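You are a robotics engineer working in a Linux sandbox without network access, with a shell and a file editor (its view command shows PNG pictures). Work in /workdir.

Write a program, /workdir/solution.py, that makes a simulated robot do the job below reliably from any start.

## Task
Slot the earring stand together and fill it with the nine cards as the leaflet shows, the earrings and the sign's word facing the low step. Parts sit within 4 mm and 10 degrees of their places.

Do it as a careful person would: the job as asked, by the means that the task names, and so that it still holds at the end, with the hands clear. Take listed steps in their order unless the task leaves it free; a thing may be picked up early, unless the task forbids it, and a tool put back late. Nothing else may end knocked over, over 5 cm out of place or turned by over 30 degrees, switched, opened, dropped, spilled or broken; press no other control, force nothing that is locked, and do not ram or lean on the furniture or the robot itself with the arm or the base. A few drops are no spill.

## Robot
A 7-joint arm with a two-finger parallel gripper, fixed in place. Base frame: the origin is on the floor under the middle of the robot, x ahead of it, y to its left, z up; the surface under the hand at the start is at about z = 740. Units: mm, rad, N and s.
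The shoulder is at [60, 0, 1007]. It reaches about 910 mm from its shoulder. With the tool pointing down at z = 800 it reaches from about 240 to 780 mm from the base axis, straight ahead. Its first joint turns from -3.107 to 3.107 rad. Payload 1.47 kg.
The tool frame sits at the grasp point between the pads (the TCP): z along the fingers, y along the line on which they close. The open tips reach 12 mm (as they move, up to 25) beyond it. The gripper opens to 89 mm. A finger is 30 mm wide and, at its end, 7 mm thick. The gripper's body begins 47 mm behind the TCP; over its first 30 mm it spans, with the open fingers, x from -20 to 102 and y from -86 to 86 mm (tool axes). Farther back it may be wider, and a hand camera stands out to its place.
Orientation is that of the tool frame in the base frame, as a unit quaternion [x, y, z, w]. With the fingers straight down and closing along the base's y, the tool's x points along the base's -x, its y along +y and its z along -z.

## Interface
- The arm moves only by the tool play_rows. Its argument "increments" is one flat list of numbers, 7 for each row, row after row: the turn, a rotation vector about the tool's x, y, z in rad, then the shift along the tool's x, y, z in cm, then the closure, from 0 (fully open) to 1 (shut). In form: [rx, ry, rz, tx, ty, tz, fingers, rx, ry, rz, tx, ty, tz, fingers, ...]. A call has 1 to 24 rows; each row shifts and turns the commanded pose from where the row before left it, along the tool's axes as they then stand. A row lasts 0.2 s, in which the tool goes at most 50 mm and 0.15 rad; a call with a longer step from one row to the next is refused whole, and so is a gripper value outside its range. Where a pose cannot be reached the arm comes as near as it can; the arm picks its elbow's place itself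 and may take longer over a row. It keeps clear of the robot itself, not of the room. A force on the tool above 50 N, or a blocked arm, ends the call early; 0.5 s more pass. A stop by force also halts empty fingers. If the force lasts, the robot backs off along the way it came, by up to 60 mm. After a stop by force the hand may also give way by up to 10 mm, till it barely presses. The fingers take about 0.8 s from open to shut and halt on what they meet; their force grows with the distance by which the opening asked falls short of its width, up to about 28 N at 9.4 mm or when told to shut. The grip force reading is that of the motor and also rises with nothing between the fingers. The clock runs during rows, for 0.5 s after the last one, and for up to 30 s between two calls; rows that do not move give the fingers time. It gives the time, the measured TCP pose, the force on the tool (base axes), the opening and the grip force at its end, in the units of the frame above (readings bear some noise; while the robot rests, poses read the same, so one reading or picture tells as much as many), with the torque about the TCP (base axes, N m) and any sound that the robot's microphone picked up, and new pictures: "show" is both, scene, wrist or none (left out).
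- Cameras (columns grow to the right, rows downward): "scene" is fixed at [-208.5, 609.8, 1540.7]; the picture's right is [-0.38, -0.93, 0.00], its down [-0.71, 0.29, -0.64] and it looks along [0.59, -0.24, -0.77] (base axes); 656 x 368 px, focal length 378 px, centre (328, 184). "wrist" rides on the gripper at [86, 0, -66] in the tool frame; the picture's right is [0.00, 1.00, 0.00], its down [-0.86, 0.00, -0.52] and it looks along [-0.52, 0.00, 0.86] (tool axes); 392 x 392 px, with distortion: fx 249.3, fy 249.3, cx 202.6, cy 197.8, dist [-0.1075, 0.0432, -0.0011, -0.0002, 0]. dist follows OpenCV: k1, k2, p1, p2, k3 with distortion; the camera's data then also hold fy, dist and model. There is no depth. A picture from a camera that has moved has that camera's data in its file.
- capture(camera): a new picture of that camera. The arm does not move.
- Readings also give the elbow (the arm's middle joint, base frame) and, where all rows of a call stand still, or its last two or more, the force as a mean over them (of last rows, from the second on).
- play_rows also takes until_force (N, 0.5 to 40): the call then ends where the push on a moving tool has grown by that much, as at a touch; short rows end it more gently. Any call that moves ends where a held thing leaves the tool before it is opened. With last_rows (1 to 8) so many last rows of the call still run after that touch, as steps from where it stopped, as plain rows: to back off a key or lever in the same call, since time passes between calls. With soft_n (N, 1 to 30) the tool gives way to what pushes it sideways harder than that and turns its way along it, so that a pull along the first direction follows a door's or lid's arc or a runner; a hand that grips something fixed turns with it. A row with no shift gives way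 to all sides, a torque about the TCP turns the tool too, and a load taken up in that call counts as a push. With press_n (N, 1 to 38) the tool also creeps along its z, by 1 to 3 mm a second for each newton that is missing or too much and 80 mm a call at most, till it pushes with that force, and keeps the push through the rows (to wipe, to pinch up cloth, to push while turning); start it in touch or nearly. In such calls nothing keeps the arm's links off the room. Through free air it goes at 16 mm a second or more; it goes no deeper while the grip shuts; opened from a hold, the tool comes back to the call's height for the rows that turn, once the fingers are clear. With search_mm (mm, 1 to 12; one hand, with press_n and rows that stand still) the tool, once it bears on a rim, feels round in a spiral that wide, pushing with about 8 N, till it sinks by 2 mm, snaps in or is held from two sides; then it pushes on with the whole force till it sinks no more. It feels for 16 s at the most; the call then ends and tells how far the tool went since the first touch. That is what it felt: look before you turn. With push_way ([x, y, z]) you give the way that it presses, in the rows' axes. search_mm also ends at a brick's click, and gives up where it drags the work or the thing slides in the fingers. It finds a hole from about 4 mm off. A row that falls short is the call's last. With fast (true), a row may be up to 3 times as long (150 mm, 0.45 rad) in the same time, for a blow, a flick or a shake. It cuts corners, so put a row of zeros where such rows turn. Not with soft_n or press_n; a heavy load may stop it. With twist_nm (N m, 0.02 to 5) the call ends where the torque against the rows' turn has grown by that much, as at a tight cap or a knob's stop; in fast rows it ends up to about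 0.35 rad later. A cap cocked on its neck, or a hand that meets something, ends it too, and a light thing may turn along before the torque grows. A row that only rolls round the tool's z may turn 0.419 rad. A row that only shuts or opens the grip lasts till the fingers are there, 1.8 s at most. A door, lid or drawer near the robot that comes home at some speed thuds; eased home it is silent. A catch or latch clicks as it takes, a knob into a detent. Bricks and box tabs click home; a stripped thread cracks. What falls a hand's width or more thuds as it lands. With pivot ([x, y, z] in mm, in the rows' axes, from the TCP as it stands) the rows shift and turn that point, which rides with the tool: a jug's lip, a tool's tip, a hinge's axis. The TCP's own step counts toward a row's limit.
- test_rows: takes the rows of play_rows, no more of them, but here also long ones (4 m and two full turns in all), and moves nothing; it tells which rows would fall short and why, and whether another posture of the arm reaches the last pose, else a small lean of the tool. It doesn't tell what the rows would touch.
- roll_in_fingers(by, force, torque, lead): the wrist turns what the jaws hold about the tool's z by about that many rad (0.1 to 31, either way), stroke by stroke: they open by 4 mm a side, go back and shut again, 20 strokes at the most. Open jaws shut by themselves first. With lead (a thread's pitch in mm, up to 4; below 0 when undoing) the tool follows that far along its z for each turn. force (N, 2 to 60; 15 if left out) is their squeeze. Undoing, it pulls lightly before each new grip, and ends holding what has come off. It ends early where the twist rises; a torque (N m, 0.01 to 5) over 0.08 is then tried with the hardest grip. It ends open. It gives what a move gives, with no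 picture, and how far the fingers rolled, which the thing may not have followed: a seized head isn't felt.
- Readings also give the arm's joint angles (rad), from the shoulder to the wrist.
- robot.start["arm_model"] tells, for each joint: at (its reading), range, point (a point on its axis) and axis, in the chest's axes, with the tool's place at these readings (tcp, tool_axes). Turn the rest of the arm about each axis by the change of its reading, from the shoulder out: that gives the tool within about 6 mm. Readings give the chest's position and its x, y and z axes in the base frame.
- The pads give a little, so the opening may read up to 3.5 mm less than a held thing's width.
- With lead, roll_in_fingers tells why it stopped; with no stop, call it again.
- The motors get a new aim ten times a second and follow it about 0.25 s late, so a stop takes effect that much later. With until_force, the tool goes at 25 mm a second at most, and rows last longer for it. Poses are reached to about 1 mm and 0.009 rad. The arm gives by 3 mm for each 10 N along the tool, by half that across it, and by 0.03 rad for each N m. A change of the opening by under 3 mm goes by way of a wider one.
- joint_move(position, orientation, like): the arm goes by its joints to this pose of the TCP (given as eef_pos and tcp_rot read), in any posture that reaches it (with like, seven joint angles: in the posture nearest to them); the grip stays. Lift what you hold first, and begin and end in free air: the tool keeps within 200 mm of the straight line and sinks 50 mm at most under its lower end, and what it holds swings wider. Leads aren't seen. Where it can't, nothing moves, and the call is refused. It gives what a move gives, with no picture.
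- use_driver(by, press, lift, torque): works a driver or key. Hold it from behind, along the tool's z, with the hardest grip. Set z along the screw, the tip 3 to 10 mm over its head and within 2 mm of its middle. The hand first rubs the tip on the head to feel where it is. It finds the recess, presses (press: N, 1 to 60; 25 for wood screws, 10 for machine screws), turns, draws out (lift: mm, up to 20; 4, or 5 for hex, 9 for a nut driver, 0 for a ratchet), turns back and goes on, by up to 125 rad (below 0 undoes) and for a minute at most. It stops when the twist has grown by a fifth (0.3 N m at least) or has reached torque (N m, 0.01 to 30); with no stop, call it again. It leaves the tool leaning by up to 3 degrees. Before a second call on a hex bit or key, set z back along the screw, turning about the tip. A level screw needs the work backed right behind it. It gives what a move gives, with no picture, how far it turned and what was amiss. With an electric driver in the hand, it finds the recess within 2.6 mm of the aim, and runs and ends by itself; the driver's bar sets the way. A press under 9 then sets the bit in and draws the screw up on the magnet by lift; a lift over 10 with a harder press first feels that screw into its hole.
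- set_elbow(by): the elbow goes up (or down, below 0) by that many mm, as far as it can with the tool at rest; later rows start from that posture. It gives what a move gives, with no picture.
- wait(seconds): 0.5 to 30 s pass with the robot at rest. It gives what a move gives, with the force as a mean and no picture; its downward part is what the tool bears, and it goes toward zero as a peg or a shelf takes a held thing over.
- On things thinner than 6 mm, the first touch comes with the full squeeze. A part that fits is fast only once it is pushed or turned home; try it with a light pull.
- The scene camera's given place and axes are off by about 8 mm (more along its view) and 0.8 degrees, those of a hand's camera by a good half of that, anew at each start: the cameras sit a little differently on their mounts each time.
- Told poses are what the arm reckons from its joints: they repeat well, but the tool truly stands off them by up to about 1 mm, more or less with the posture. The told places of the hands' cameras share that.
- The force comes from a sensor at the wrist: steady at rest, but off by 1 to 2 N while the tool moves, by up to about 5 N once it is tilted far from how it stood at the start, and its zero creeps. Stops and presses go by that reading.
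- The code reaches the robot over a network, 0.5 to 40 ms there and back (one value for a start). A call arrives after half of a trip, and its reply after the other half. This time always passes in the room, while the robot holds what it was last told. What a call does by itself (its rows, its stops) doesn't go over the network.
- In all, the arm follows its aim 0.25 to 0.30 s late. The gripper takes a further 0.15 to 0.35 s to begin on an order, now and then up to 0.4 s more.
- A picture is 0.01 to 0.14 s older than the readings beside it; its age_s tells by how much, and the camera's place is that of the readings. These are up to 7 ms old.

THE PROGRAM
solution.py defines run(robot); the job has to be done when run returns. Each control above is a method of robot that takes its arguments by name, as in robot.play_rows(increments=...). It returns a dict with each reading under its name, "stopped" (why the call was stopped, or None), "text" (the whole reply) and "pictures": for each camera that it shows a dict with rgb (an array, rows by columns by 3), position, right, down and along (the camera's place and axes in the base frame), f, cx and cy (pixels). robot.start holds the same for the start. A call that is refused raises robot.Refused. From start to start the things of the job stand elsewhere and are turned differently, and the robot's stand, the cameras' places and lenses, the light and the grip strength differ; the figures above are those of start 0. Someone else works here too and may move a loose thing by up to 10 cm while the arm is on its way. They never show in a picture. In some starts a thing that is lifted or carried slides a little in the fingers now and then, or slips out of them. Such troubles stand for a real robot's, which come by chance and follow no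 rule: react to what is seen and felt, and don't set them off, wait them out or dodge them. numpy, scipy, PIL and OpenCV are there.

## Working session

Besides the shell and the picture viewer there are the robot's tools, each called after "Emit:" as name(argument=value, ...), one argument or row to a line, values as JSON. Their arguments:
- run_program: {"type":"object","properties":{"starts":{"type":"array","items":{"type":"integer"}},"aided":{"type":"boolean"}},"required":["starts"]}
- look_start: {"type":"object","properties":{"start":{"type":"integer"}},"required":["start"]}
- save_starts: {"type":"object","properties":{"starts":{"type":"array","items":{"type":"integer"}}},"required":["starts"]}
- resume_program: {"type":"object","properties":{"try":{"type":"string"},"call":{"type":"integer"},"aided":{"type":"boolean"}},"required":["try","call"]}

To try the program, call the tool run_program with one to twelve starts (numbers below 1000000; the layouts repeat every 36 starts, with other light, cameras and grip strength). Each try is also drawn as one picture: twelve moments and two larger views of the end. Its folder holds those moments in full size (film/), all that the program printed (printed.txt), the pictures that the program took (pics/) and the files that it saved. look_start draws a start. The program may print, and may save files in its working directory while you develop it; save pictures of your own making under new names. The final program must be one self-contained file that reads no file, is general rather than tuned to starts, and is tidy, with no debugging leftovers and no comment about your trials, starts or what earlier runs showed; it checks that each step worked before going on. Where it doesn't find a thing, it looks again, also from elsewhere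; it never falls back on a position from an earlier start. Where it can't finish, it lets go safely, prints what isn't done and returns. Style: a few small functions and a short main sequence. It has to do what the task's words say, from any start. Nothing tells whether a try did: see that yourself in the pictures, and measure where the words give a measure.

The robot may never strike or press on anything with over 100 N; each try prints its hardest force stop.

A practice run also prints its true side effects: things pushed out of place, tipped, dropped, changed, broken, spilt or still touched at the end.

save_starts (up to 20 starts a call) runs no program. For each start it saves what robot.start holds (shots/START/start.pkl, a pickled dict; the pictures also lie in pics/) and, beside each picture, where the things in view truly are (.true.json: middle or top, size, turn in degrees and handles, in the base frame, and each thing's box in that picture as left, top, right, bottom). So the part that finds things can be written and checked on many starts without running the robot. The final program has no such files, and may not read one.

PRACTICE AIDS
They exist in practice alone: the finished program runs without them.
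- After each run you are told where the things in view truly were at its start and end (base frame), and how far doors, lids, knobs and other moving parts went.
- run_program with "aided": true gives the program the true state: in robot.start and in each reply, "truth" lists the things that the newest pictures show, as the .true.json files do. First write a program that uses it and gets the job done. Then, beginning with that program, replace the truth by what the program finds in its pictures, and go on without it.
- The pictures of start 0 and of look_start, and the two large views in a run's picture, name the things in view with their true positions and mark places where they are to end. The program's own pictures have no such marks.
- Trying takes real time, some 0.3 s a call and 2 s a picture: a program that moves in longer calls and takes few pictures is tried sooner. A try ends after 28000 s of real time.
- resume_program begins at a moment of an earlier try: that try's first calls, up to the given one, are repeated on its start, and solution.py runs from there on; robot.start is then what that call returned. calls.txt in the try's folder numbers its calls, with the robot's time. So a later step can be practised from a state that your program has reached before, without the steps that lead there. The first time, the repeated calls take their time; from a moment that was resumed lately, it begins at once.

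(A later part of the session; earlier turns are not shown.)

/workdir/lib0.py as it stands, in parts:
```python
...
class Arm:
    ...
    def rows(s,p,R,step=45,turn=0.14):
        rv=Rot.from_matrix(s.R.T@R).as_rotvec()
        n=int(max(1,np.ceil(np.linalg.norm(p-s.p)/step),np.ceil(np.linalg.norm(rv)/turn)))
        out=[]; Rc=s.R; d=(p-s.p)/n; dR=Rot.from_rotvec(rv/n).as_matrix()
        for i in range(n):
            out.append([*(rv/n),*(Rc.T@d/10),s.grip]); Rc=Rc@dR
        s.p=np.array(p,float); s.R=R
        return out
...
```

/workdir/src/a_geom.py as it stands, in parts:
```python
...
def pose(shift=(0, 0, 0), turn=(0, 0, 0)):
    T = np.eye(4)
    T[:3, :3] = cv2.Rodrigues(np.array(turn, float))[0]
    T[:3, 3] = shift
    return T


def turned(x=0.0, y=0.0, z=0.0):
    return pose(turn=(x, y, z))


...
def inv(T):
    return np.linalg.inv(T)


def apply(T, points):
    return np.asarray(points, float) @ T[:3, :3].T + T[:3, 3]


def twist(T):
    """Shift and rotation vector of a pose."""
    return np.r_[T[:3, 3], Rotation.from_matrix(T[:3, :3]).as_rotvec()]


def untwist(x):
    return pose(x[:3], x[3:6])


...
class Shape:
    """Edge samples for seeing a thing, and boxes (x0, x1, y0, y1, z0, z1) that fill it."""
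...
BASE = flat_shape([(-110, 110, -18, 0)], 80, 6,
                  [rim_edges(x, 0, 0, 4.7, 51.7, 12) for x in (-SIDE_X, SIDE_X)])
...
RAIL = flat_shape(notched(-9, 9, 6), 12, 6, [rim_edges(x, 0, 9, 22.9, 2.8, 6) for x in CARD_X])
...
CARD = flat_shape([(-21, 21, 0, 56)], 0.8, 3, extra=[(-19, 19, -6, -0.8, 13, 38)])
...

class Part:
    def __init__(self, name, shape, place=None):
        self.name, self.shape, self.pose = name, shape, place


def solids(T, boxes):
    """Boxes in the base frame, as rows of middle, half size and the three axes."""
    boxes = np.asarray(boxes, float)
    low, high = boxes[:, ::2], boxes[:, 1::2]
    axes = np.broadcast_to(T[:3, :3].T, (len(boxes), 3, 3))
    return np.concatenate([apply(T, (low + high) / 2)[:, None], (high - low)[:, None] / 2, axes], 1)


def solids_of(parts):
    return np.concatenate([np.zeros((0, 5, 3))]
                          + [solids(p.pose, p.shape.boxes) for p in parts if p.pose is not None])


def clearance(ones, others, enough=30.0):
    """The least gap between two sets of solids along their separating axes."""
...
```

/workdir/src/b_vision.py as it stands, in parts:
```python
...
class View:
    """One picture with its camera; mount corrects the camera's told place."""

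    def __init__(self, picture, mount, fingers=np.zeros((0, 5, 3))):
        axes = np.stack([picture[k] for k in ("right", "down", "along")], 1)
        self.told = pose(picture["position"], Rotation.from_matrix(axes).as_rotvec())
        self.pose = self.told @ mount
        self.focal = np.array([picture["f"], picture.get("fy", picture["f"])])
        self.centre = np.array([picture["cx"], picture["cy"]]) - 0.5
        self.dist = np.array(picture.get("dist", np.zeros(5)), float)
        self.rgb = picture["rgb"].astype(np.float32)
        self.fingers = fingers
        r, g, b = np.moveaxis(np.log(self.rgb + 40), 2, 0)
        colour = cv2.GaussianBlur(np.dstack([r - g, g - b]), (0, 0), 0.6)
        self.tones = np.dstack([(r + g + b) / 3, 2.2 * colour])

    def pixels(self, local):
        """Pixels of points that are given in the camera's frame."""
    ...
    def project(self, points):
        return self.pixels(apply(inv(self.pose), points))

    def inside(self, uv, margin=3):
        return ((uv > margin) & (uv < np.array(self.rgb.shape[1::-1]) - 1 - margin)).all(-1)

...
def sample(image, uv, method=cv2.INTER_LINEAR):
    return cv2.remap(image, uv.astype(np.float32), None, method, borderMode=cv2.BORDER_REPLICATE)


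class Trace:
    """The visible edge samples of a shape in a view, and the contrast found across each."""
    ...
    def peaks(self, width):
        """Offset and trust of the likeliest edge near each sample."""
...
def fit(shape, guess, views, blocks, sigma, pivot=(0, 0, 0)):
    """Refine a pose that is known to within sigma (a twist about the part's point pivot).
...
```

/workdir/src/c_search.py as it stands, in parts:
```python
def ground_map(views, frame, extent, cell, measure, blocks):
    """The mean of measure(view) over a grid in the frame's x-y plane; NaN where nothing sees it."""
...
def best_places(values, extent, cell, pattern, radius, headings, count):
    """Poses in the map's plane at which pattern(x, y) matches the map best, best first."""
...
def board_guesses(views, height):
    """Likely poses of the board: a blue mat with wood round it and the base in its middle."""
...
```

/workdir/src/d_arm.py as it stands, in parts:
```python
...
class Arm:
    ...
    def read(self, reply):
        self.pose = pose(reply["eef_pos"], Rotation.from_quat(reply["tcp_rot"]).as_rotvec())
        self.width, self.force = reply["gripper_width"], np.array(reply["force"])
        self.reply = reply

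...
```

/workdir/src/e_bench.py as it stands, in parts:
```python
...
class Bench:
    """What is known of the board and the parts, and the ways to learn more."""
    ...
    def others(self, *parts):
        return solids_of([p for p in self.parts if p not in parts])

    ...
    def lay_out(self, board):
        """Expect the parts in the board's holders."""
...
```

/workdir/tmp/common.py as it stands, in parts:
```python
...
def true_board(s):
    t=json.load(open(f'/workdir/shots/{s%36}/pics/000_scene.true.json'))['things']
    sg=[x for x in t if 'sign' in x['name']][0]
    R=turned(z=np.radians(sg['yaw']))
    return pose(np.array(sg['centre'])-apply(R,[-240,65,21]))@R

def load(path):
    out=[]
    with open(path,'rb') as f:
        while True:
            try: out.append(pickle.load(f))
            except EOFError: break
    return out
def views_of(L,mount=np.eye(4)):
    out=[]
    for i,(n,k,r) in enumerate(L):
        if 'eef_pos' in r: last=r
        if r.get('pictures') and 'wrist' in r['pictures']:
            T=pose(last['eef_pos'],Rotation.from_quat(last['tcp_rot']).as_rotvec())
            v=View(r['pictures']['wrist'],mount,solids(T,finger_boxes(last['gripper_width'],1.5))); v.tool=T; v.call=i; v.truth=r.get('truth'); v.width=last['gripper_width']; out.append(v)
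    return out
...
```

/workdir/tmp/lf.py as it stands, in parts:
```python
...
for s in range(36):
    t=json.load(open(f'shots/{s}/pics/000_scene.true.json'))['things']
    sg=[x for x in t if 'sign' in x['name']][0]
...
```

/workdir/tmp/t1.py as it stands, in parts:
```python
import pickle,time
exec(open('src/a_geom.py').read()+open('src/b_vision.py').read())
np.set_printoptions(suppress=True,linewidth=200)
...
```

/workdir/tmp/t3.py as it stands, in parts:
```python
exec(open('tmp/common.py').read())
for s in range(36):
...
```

View /workdir/tmp/v.png

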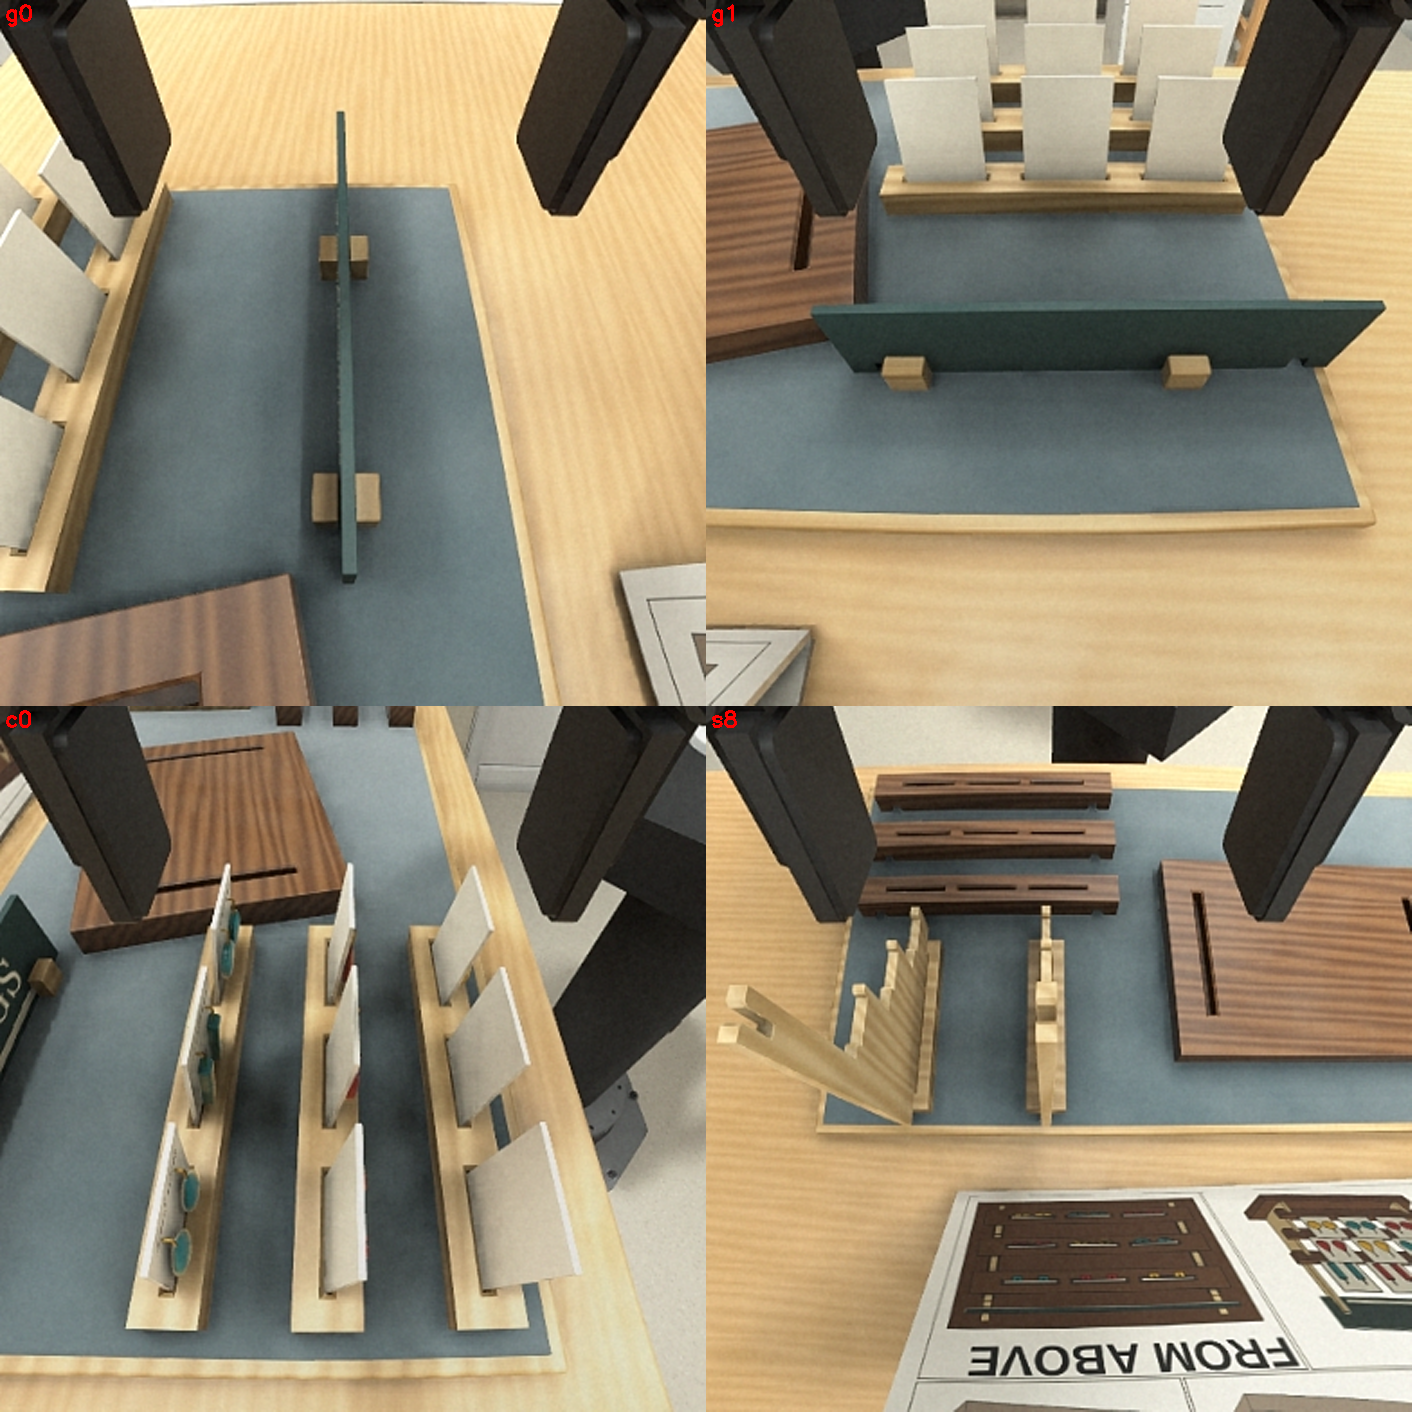

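```bash
cd /workdir; python - <<'EOF'
import re
s=open('src/a_geom.py').read()
s=s.replace('''class Part:
    def __init__(self, name, shape, place=None):
        self.name, self.shape, self.pose = name, shape, place
''','''class Part:
    """A thing with its pose and, for the stand's parts, its place on the base and what bears it."""

    def __init__(self, name, shape, place=None, supports=()):
        self.name, self.shape, self.place, self.supports = name, shape, place, supports
        self.pose, self.seated = None, False


def joined(parts):
    """The shape of these parts when each is in its place."""
    edges, boxes = [], []
    for part in parts:
        edges.append(part.shape.edges @ part.place[:3, :3].T)
        edges[-1][:, 0] += part.place[:3, 3]
        ends = np.stack([apply(part.place, part.shape.boxes[:, k::2]) for k in (0, 1)], 2)
        boxes.extend(np.sort(ends).reshape(-1, 6))
    return Shape(edges, boxes)
''')
open('src/a_geom.py','w').write(s)

s=open('src/b_vision.py').read()
s=s.replace('''    def __init__(self, picture, mount, fingers=np.zeros((0, 5, 3))):''','''    def __init__(self, picture, mount=np.eye(4), fingers=solids_of([])):''')
s+='''def calibrate(sightings, parts):
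    """The camera's mount and the level poses of the parts that best explain the sightings."""
    traces = [(parts.index(part), Trace(view, part.shape, T, blocks, 4)) for part, view, T, blocks in sightings]
    found = [trace.peaks(1.3) for _, trace in traces]
    scale = np.array([8] * 3 + [0.012] * 3 + [30, 30, 3, 0.1] * len(parts))

    def unpack(x):
        x = x * scale
        return untwist(x), [p.pose @ pose(v[:3], (0, 0, v[3])) for p, v in zip(parts, x[6:].reshape(-1, 4))]

    def errors(x):
        (mount, poses), rows = unpack(x), [x]
        for (k, trace), (offset, trust) in zip(traces, found):
            uv = trace.view.pixels(apply(inv(trace.view.told @ mount) @ poses[k], trace.local))
            rows.append((np.sum((uv - trace.uv) * trace.normal, 1) - offset) * trust * trace.weight)
        return np.concatenate(rows)

    rough = least_squares(errors, np.zeros(len(scale)), loss="soft_l1").x
    return unpack(least_squares(errors, rough, loss="cauchy", f_scale=0.6).x)


'''
open('src/b_vision.py','w').write(s)

s=open('src/c_search.py').read()
s+='''def mat_colour(view, board):
    uv = view.project(apply(board, [(x, y, 0) for x in range(-330, 340, 15) for y in range(-150, 110, 15)]))
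    colours = sample(view.rgb, uv[view.inside(uv)][None])[0] + 1
    bluest = np.argsort(colours[:, 0] / colours[:, 2])[:len(colours) // 2]
    return np.median(colours[bluest], 0)


def log_colours(view, mat):
    """The picture's log red, green and blue, balanced so that the mat has its usual colour."""
    return np.moveaxis(np.log(cv2.GaussianBlur(view.rgb, (0, 0), 0.8) * (85, 104, 114) / mat + 12), 2, 0)


def walnut(r, g, b):
    return np.clip(((r - g) - 0.45 * (g - b) - 0.12 * np.maximum(g - 4.83, 0) - 0.02) / 0.07, 0, 1)


def patch(length, width):
    """The pattern of a rectangle that stands out from what is round it."""
    def pattern(x, y):
        inner = (abs(x) < length / 2) & (abs(y) < width / 2)
        ring = (abs(x) < length / 2 + 14) & (abs(y) < width / 2 + 14) & ~inner
        return inner / inner.sum() - 0.7 * ring / ring.sum()
    return pattern


'''
open('src/c_search.py','w').write(s)
EOF
cat > tmp/cal.py <<'EOF'
exec(open('tmp/common.py').read())
class R: pass
def level(T,z=None):
    return pose(T[:3,3],(0,0,np.arctan2(T[1,0],T[0,0])))
res={}
for s in (0,5,6,9,13,14,17,24,28,29,31,35):
    L=load(f'runs/008_start{s}/log.pkl'); V=views_of(L); r=R(); r.start=L[0][2]
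    t=time.time()
    b=Bench(r); TB=true_board(s)
    g=board_guesses([View(L[0][2]['pictures']['scene'])],752)[0]
    mat=mat_colour(V[1],g)
    fr=g@pose((0,0,18)); ext=(-270,270,-220,200)
    m=ground_map([V[1]],fr,ext,4,lambda v: walnut(*log_colours(v,mat)),solids_of([]))
    T=fr@best_places(m,ext,4,patch(220,160),156,np.radians(np.arange(-90,90,2)),1)[0]
    e0=twist(inv(TB)@T)[[0,1,5]].round(2)
    T,k=fit(BASE,T,[V[1]],solids_of([]),[5,5,.5,.001,.001,.025])
    b.lay_out(T@pose((0,0,-18)))
    use=[V[i] for i in (1,2,3,4,6,7,8) if i<len(V)]
    for sig in ([8,8,8,.012,.012,.015],[2,2,1.5,.003,.003,.006]):
        S=[]; sc=[]
        for v in use:
            for p in (b.board,b.base):
                bl=b.others(p,b.board)
                T1,k=fit(p.shape,p.pose,[v],bl,sig); sc.append(k)
                if k>.55: S.append((p,v,T1,bl))
        mount,(B,P)=calibrate(S,[b.board,b.base])
        for v in V: v.pose=v.told@mount
        b.lay_out(level(B)); b.base.pose=level(P)
        print(s,e0,np.round(sc[::2],2),np.round(sc[1::2],2))
        K=[1,1,1,1e3,1e3,1e3]
        print('     ',(twist(mount)*K).round(1),(twist(inv(TB)@B)*K).round(1)[[0,1,2,5]],(twist(inv(B)@P)*K).round(1)[[0,1,2,5]],round(time.time()-t,1))
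    res[s]=(mount,B,P,mat)
pickle.dump(res,open('tmp/cal.pkl','wb'))
EOF
python tmp/cal.py
```

```text
0 [ -3.91 -11.1   -0.  ] [0.78 0.79 0.61 0.79 0.71 0.65 0.84] [0.82 0.81 0.78 0.81 0.77 0.81 0.76]
      [ 3.5  2.3  1.1  1.2 14.   5.7] [-1.7  0.1  0.6  2.4] [ 0.3 -0.3 17.8 -1.3] 1.0
0 [ -3.91 -11.1   -0.  ] [0.79 0.8  0.68 0.83 0.72 0.66 0.84] [0.82 0.82 0.78 0.81 0.77 0.82 0.8 ]
      [ 3.4  2.2  1.1  1.3 14.3  5.7] [-1.7  0.2  0.6  2.4] [ 0.3 -0.3 17.8 -1.2] 1.5
5 [-5.  3. -0.] [0.78 0.81 0.74 0.79 0.7  0.65 0.85] [0.85 0.84 0.86 0.81 0.83 0.86 0.82]
      [-3.8  2.7  0.2 -1.8  0.5 -7.5] [-1.7 -0.5  1.   2.4] [ 0.5 -0.1 17.9 -1.9] 1.0
5 [-5.  3. -0.] [0.78 0.81 0.75 0.78 0.7  0.66 0.84] [0.85 0.83 0.85 0.81 0.84 0.86 0.82]
      [-3.8  2.6  0.2 -1.7  0.5 -7.3] [-1.9 -0.4  1.   2.6] [ 0.6 -0.2 17.8 -2. ] 1.5
6 [-0.19  3.24 -0.  ] [0.7  0.78 0.7  0.74 0.64 0.68] [0.77 0.77 0.75 0.76 0.72 0.71]
      [-2.1  1.2  0.1  4.1 -0.3 -3.1] [-0.1  1.7  0.8 -1.4] [ 0.3 -0.3 17.7 -0.2] 0.9
6 [-0.19  3.24 -0.  ] [0.7  0.78 0.7  0.73 0.62 0.67] [0.77 0.77 0.75 0.76 0.72 0.7 ]
      [-2.1  1.3  0.1  4.3 -0.5 -2.9] [-0.1  1.7  0.9 -1.4] [ 0.3 -0.3 17.7 -0.5] 1.2
9 [-2.53  1.87 -0.  ] [0.81 0.86 0.79 0.85 0.7  0.77 0.84] [0.85 0.82 0.85 0.83 0.82 0.88 0.85]
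      [-2.   0.4 -0.4 -1.9 -0.7  4.1] [-0.6  0.2  0.1  3.4] [ 0.2 -0.3 17.7 -0.9] 1.0
9 [-2.53  1.87 -0.  ] [0.8  0.86 0.8  0.85 0.69 0.76 0.85] [0.85 0.82 0.85 0.83 0.84 0.87 0.85]
      [-2.   0.4 -0.4 -1.9 -0.8  4.2] [-0.6  0.2  0.1  3.3] [ 0.2 -0.3 17.7 -0.8] 1.4
13 [ 1.    1.85 -0.03] [0.65 0.74 0.64 0.73 0.61 0.61] [0.76 0.76 0.77 0.77 0.72 0.67]
      [-2.4 -1.9  9.6 -6.2  5.1  0.9] [-0.9 -0.7  1.1  0.1] [-0.1 -0.3 17.6  0.4] 0.9
13 [ 1.    1.85 -0.03] [0.67 0.74 0.66 0.74 0.63 0.63] [0.76 0.76 0.77 0.77 0.71 0.67]
      [-2.4 -1.9  9.6 -6.1  5.1  0.9] [-0.9 -0.7  1.1  0.1] [-0.  -0.3 17.6  0.4] 1.2
14 [-2.27 -0.74 -0.  ] [0.76 0.71 0.66 0.81 0.63 0.67 0.85] [0.82 0.79 0.81 0.79 0.56 0.83 0.69]
      [ 2.2  2.7 -7.3 -3.3 -5.9 -2.9] [ 0.3 -0.2  0.5  2.4] [ 0.1 -0.2 17.6 -0.9] 0.9
14 [-2.27 -0.74 -0.  ] [0.78 0.73 0.74 0.81 0.66 0.66 0.84] [0.82 0.81 0.81 0.79 0.57 0.82 0.69]
      [ 2.2  2.7 -7.3 -3.3 -5.9 -2.9] [ 0.3 -0.1  0.6  2.5] [ 0.1 -0.3 17.6 -1. ] 1.3
17 [6.15 2.51 0.03] [0.75 0.82 0.71 0.8  0.67 0.64 0.81] [0.82 0.82 0.82 0.81 0.81 0.81 0.8 ]
      [-1.5 -3.2  8.8  0.9 -2.9  3.2] [ 0.5 -1.2  0.9  1.2] [ 0.2 -0.1 17.6 -1.2] 1.0
17 [6.15 2.51 0.03] [0.77 0.82 0.7  0.83 0.69 0.65 0.81] [0.82 0.82 0.82 0.81 0.82 0.8  0.8 ]
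      [-1.5 -3.1  8.8  0.9 -3.1  3.4] [ 0.5 -1.1  1.   1.5] [ 0.3 -0.2 17.6 -1.6] 1.4
24 [2.95 0.72 0.02] [0.7  0.73 0.47 0.76 0.63 0.7  0.8 ] [0.81 0.8  0.78 0.77 0.53 0.74 0.67]
      [ -3.1  -1.5 -14.4   1.7  -2.6  -6.3] [ 0.5 -0.3  0.9  1.7] [ 0.3 -0.3 18.  -1.1] 1.0
24 [2.95 0.72 0.02] [0.76 0.74 0.7  0.78 0.68 0.68 0.81] [0.81 0.8  0.78 0.77 0.59 0.73 0.68]
      [ -3.1  -1.4 -14.4   1.8  -2.8  -6.4] [ 0.5 -0.4  1.   1.7] [ 0.3 -0.3 18.  -1.2] 1.4
28 [ 1.49  2.53 -0.  ] [0.68 0.66 0.57 0.73 0.61 0.66 0.75] [0.81 0.79 0.78 0.77 0.46 0.73 0.65]
      [-9.   0.8 -9.9 -4.2  8.6 -2. ] [-1.4 -0.9  0.   0.8] [ 0.1 -0.4 17.4 -0.1] 1.0
28 [ 1.49  2.53 -0.  ] [0.73 0.62 0.68 0.76 0.61 0.65 0.74] [0.81 0.79 0.78 0.77 0.59 0.73 0.61]
      [-9.   0.9 -9.9 -3.6  8.7 -1.7] [-1.4 -0.9 -0.   0.8] [ 0.2 -0.4 17.5 -0.4] 1.4
29 [ 0.07 -6.15 -0.03] [0.66 0.69 0.66 0.71 0.61 0.63] [0.76 0.74 0.76 0.76 0.71 0.67]
      [ 3.5 -0.8  3.4 -7.3  9.4 -1.6] [-0.2 -0.4  1.  -0.5] [ 0.3 -0.4 17.9 -0.6] 0.9
29 [ 0.07 -6.15 -0.03] [0.64 0.71 0.67 0.71 0.62 0.63] [0.77 0.76 0.75 0.76 0.71 0.68]
      [ 3.4 -0.7  3.4 -7.1  9.8 -1.6] [-0.3 -0.4  1.  -0.4] [ 0.3 -0.4 17.9 -0.5] 1.3
31 [ 2.84 -3.1  -0.03] [0.74 0.78 0.73 0.74 0.68 0.7  0.83] [0.8  0.77 0.8  0.78 0.78 0.77 0.74]
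      [ 2.9 -0.3  4.2  3.1  2.5  1.8] [-0.2  0.9  0.9  0.5] [ 0.3 -0.2 17.6 -0.7] 1.0
31 [ 2.84 -3.1  -0.03] [0.74 0.77 0.74 0.77 0.68 0.7  0.83] [0.8  0.78 0.8  0.78 0.78 0.76 0.74]
      [ 2.9 -0.3  4.2  3.2  2.6  1.8] [-0.2  0.9  0.9  0.5] [ 0.4 -0.2 17.7 -0.6] 1.5
35 [ 1.45  1.12 -0.  ] [0.61 0.74 0.67 0.59 0.52 0.72 0.81] [0.83 0.82 0.81 0.81 0.54 0.82 0.65]
      [ -0.6   4.7 -11.6  -2.   -0.7   4.5] [0.9 0.6 1.4 0.5] [ 0.4 -0.4 17.5 -0.7] 1.1
35 [ 1.45  1.12 -0.  ] [0.74 0.75 0.76 0.82 0.53 0.73 0.8 ] [0.84 0.82 0.81 0.81 0.59 0.82 0.64]
      [ -0.7   4.9 -11.7  -1.3  -0.6   4.6] [1.  0.5 1.4 0.5] [ 0.3 -0.3 17.6 -0.7] 1.5
```

```bash
cd /workdir; cat > tmp/t4.py <<'EOF'
exec(open('tmp/common.py').read())
class R: pass
C=pickle.load(open('tmp/cal.pkl','rb')); ims=[]
for s in C:
    mount,B,P,mat=C[s]
    L=load(f'runs/008_start{s}/log.pkl'); V=views_of(L,mount); r=R(); r.start=L[0][2]
    b=Bench(r); b.lay_out(B); t=time.time()
    use=[V[i] for i in (1,6,7)]
    fr=B@pose((0,0,12)); ext=(-420,500,-260,200)
    m=ground_map(use,fr,ext,4,lambda v: walnut(*log_colours(v,mat)),b.others())
    cands=[fr@T@pose((0,0,-5)) for T in best_places(m,ext,4,patch(200,24),120,np.radians(np.arange(-90,90,2)),8)]
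    tr=[x for x in json.load(open(f'shots/{s}/pics/000_scene.true.json'))['things'] if 'rail' in x['name']]
    print(s,round(time.time()-t,1))
    done=[]
    for T in cands:
        if any(clearance(solids(T,RAIL.boxes),solids(D,RAIL.boxes))<-2 for D in done): continue
        done.append(T)
        out=[]
        for roll in (0,.45,-.45,np.pi/2,-np.pi/2,np.pi):
            T1,k=fit(RAIL,T@turned(x=roll),use,b.others(),[6,3,6,.15,.03,.025]); out.append((k,T1))
        k,T1=max(out,key=lambda o:o[0])
        x=min(tr,key=lambda x:np.linalg.norm(x['centre']-T1[:3,3]))
        print('   ',np.round([o[0] for o in out],2),(T1[:3,3]-x['centre']).round(1),round(np.degrees(np.arccos(T1[2,2]))),x['tilt'])
EOF
python tmp/t4.py
```

```text
0 0.2
    [0.75 0.75 0.6  0.48 0.53 0.52] [-1.   1.   0.7] 21 21
    [0.78 0.48 0.79 0.45 0.53 0.7 ] [-1.1 -0.   0.7] 3 0
    [0.77 0.57 0.76 0.52 0.59 0.62] [-1.3  1.2  1.1] 0 0
    [0.47 0.5  0.42 0.45 0.44 0.44] [ 29.9 186.8  -4.4] 28 0
5 0.2
    [0.57 0.78 0.68 0.47 0.59 0.59] [-0.1  1.8  1.2] 22 23
    [0.74 0.56 0.66 0.44 0.44 0.59] [-0.4  0.9  0.2] 1 0
    [0.76 0.76 0.57 0.38 0.52 0.59] [-0.1  1.8  1.3] 2 0
6 0.2
    [0.66 0.45 0.65 0.42 0.45 0.58] [0.1 0.4 1.5] 3 0
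    [0.54 0.52 0.45 0.4  0.51 0.45] [7.1 8.3 0.7] 2 0
    [0.69 0.69 0.72 0.43 0.44 0.6 ] [0.4 0.4 1.3] 1 0
9 0.2
    [0.74 0.49 0.75 0.51 0.52 0.65] [ 0.1 -0.4 -0.3] 11 0
    [0.78 0.61 0.66 0.66 0.57 0.61] [ 1.1 -0.1 -0.5] 1 0
    [0.78 0.78 0.79 0.47 0.5  0.64] [-0.   1.5  0.4] 1 0
13 0.2
    [0.31 0.24 0.28 0.38 0.37 0.29] [-12.1 -11.1   3. ] 88 90
    [0.72 0.44 0.72 0.37 0.45 0.62] [-1.9 -1.2  1.5] 10 0
    [0.41 0.38 0.36 0.35 0.36 0.37] [ 17.6 383.2  -5.4] 14 0
    [0.65 0.48 0.64 0.52 0.48 0.49] [-0.2 -0.4  0.7] 3 0
14 0.2
    [0.81 0.82 0.79 0.48 0.5  0.7 ] [ 0.5 -0.3  0.9] 1 0
    [0.74 0.72 0.74 0.45 0.48 0.63] [-0.4 -1.6  0.4] 11 0
    [0.73 0.59 0.63 0.62 0.55 0.58] [ 0.1 -0.7  0.3] 2 0
    [0.37 0.36 0.38 0.42 0.3  0.4 ] [ 66.  254.9  -4.9] 88 0
17 0.2
    [0.72 0.71 0.71 0.36 0.39 0.64] [-0.4 -1.4  1.5] 6 0
    [0.76 0.76 0.57 0.54 0.67 0.6 ] [ 0.  -1.1  1.1] 2 0
    [0.5  0.41 0.42 0.39 0.42 0.45] [ -8.9 -14.9   0.3] 3 7
24 0.2
    [0.68 0.53 0.66 0.51 0.43 0.48] [ 0.7 -1.1 -0.1] 0 0
    [0.69 0.5  0.56 0.5  0.48 0.55] [ 0.9 -1.4  1.5] 1 0
    [0.49 0.5  0.64 0.44 0.43 0.39] [ 1.4 -1.4  0.1] 38 34
28 0.2
    [0.77 0.78 0.77 0.45 0.44 0.66] [-1.6  0.3  0.3] 1 0
    [0.69 0.47 0.69 0.5  0.42 0.56] [-0.3 -0.4  2.2] 3 0
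    [0.53 0.43 0.54 0.43 0.37 0.43] [-1.2 -0.6 -0.6] 2 0
29 0.2
    [0.72 0.47 0.71 0.4  0.46 0.63] [-1.5 -1.4  1.1] 9 0
    [0.42 0.37 0.4  0.63 0.49 0.41] [-0.6 -0.3  0.9] 89 90
    [0.65 0.51 0.6  0.52 0.48 0.5 ] [-1.  -0.9  0.5] 5 0
    [0.18 0.17 0.15 0.18 0.14 0.14] [-113.3  273.6    8. ] 102 90
31 0.2
    [0.77 0.77 0.76 0.46 0.46 0.66] [ 0.4 -0.2  1.2] 1 0
    [0.76 0.41 0.76 0.35 0.49 0.67] [-0.7 -1.2  1. ] 9 0
    [0.6  0.49 0.6  0.79 0.61 0.58] [0.2 0.3 1.4] 88 90
35 0.2
    [0.74 0.74 0.76 0.43 0.45 0.65] [ 1.2 -0.7  1.7] 2 0
    [0.75 0.65 0.75 0.35 0.41 0.66] [ 0.2 -1.6  1.2] 9 0
    [0.68 0.68 0.68 0.3  0.34 0.49] [-0.2 -1.8  1.7] 10 0
    [0.5  0.34 0.45 0.49 0.47 0.45] [ 91.  238.3   1.2] 15 0
```

```bash
cd /workdir; cat > tmp/t5.py <<'EOF'
exec(open('tmp/common.py').read())
class R: pass
C=pickle.load(open('tmp/cal.pkl','rb')); rows=[]; ov=[]
for s in C:
    mount,B,P,mat=C[s]
    L=load(f'runs/008_start{s}/log.pkl'); V=views_of(L,mount); r=R(); r.start=L[0][2]
    if len(V)<12: continue
    b=Bench(r); b.lay_out(B); t=time.time(); ims=[]; E=[]
    for i,c in enumerate(b.cards):
        T,k=fit(CARD,c.pose,V[8:12],b.others(c),[1,1,1,.04,.01,.02]); E.append([*twist(inv(c.pose)@T)*[1,1,1,57,57,57],k]); c.pose=T
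    for i,c in enumerate(b.cards):
        fr=c.pose@pose((0,-5,0),(np.pi/2,0,0))
        im=np.dstack([ground_map([V[9+i//3]],fr,(-24,24,0,60),.4,lambda v:v.rgb[...,k]*(85,104,114)[k]/mat[k],b.others(c)) for k in (2,1,0)])
        ims.append(np.clip(np.nan_to_num(im),0,255).astype('u1')[::-1])
    rows.append(np.hstack(ims)); print(s,np.mean(E,0).round(2),np.std(E,0).round(2))
cv2.imwrite('tmp/v.png',np.vstack(rows))
EOF
python tmp/t5.py
```

```text
0 [ 0.21 -0.    1.61 -2.02 -0.06 -0.1   0.7 ] [0.16 0.26 0.2  0.31 0.14 0.15 0.03]
9 [ 0.11 -0.18  0.88 -2.05 -0.05 -0.06  0.73] [0.17 0.23 0.15 0.19 0.13 0.3  0.05]
14 [-0.48 -0.14  1.15 -2.3  -0.12 -0.09  0.71] [0.13 0.33 0.15 0.29 0.14 0.21 0.04]
17 [-0.08  0.35  1.44 -2.03 -0.16 -0.08  0.7 ] [0.13 0.2  0.11 0.24 0.14 0.42 0.04]
24 [ 0.2   0.02  1.73 -1.98 -0.05 -0.03  0.67] [0.18 0.32 0.19 0.46 0.18 0.32 0.04]
28 [ 0.36  0.16  0.92 -1.71  0.12  0.06  0.67] [0.22 0.21 0.31 0.25 0.21 0.41 0.03]
31 [ 0.41  0.04  1.37 -2.13 -0.01 -0.16  0.68] [0.14 0.23 0.11 0.18 0.11 0.21 0.03]
35 [ 0.   -0.12  1.33 -1.92 -0.06  0.02  0.71] [0.24 0.36 0.32 0.46 0.12 0.34 0.03]
```

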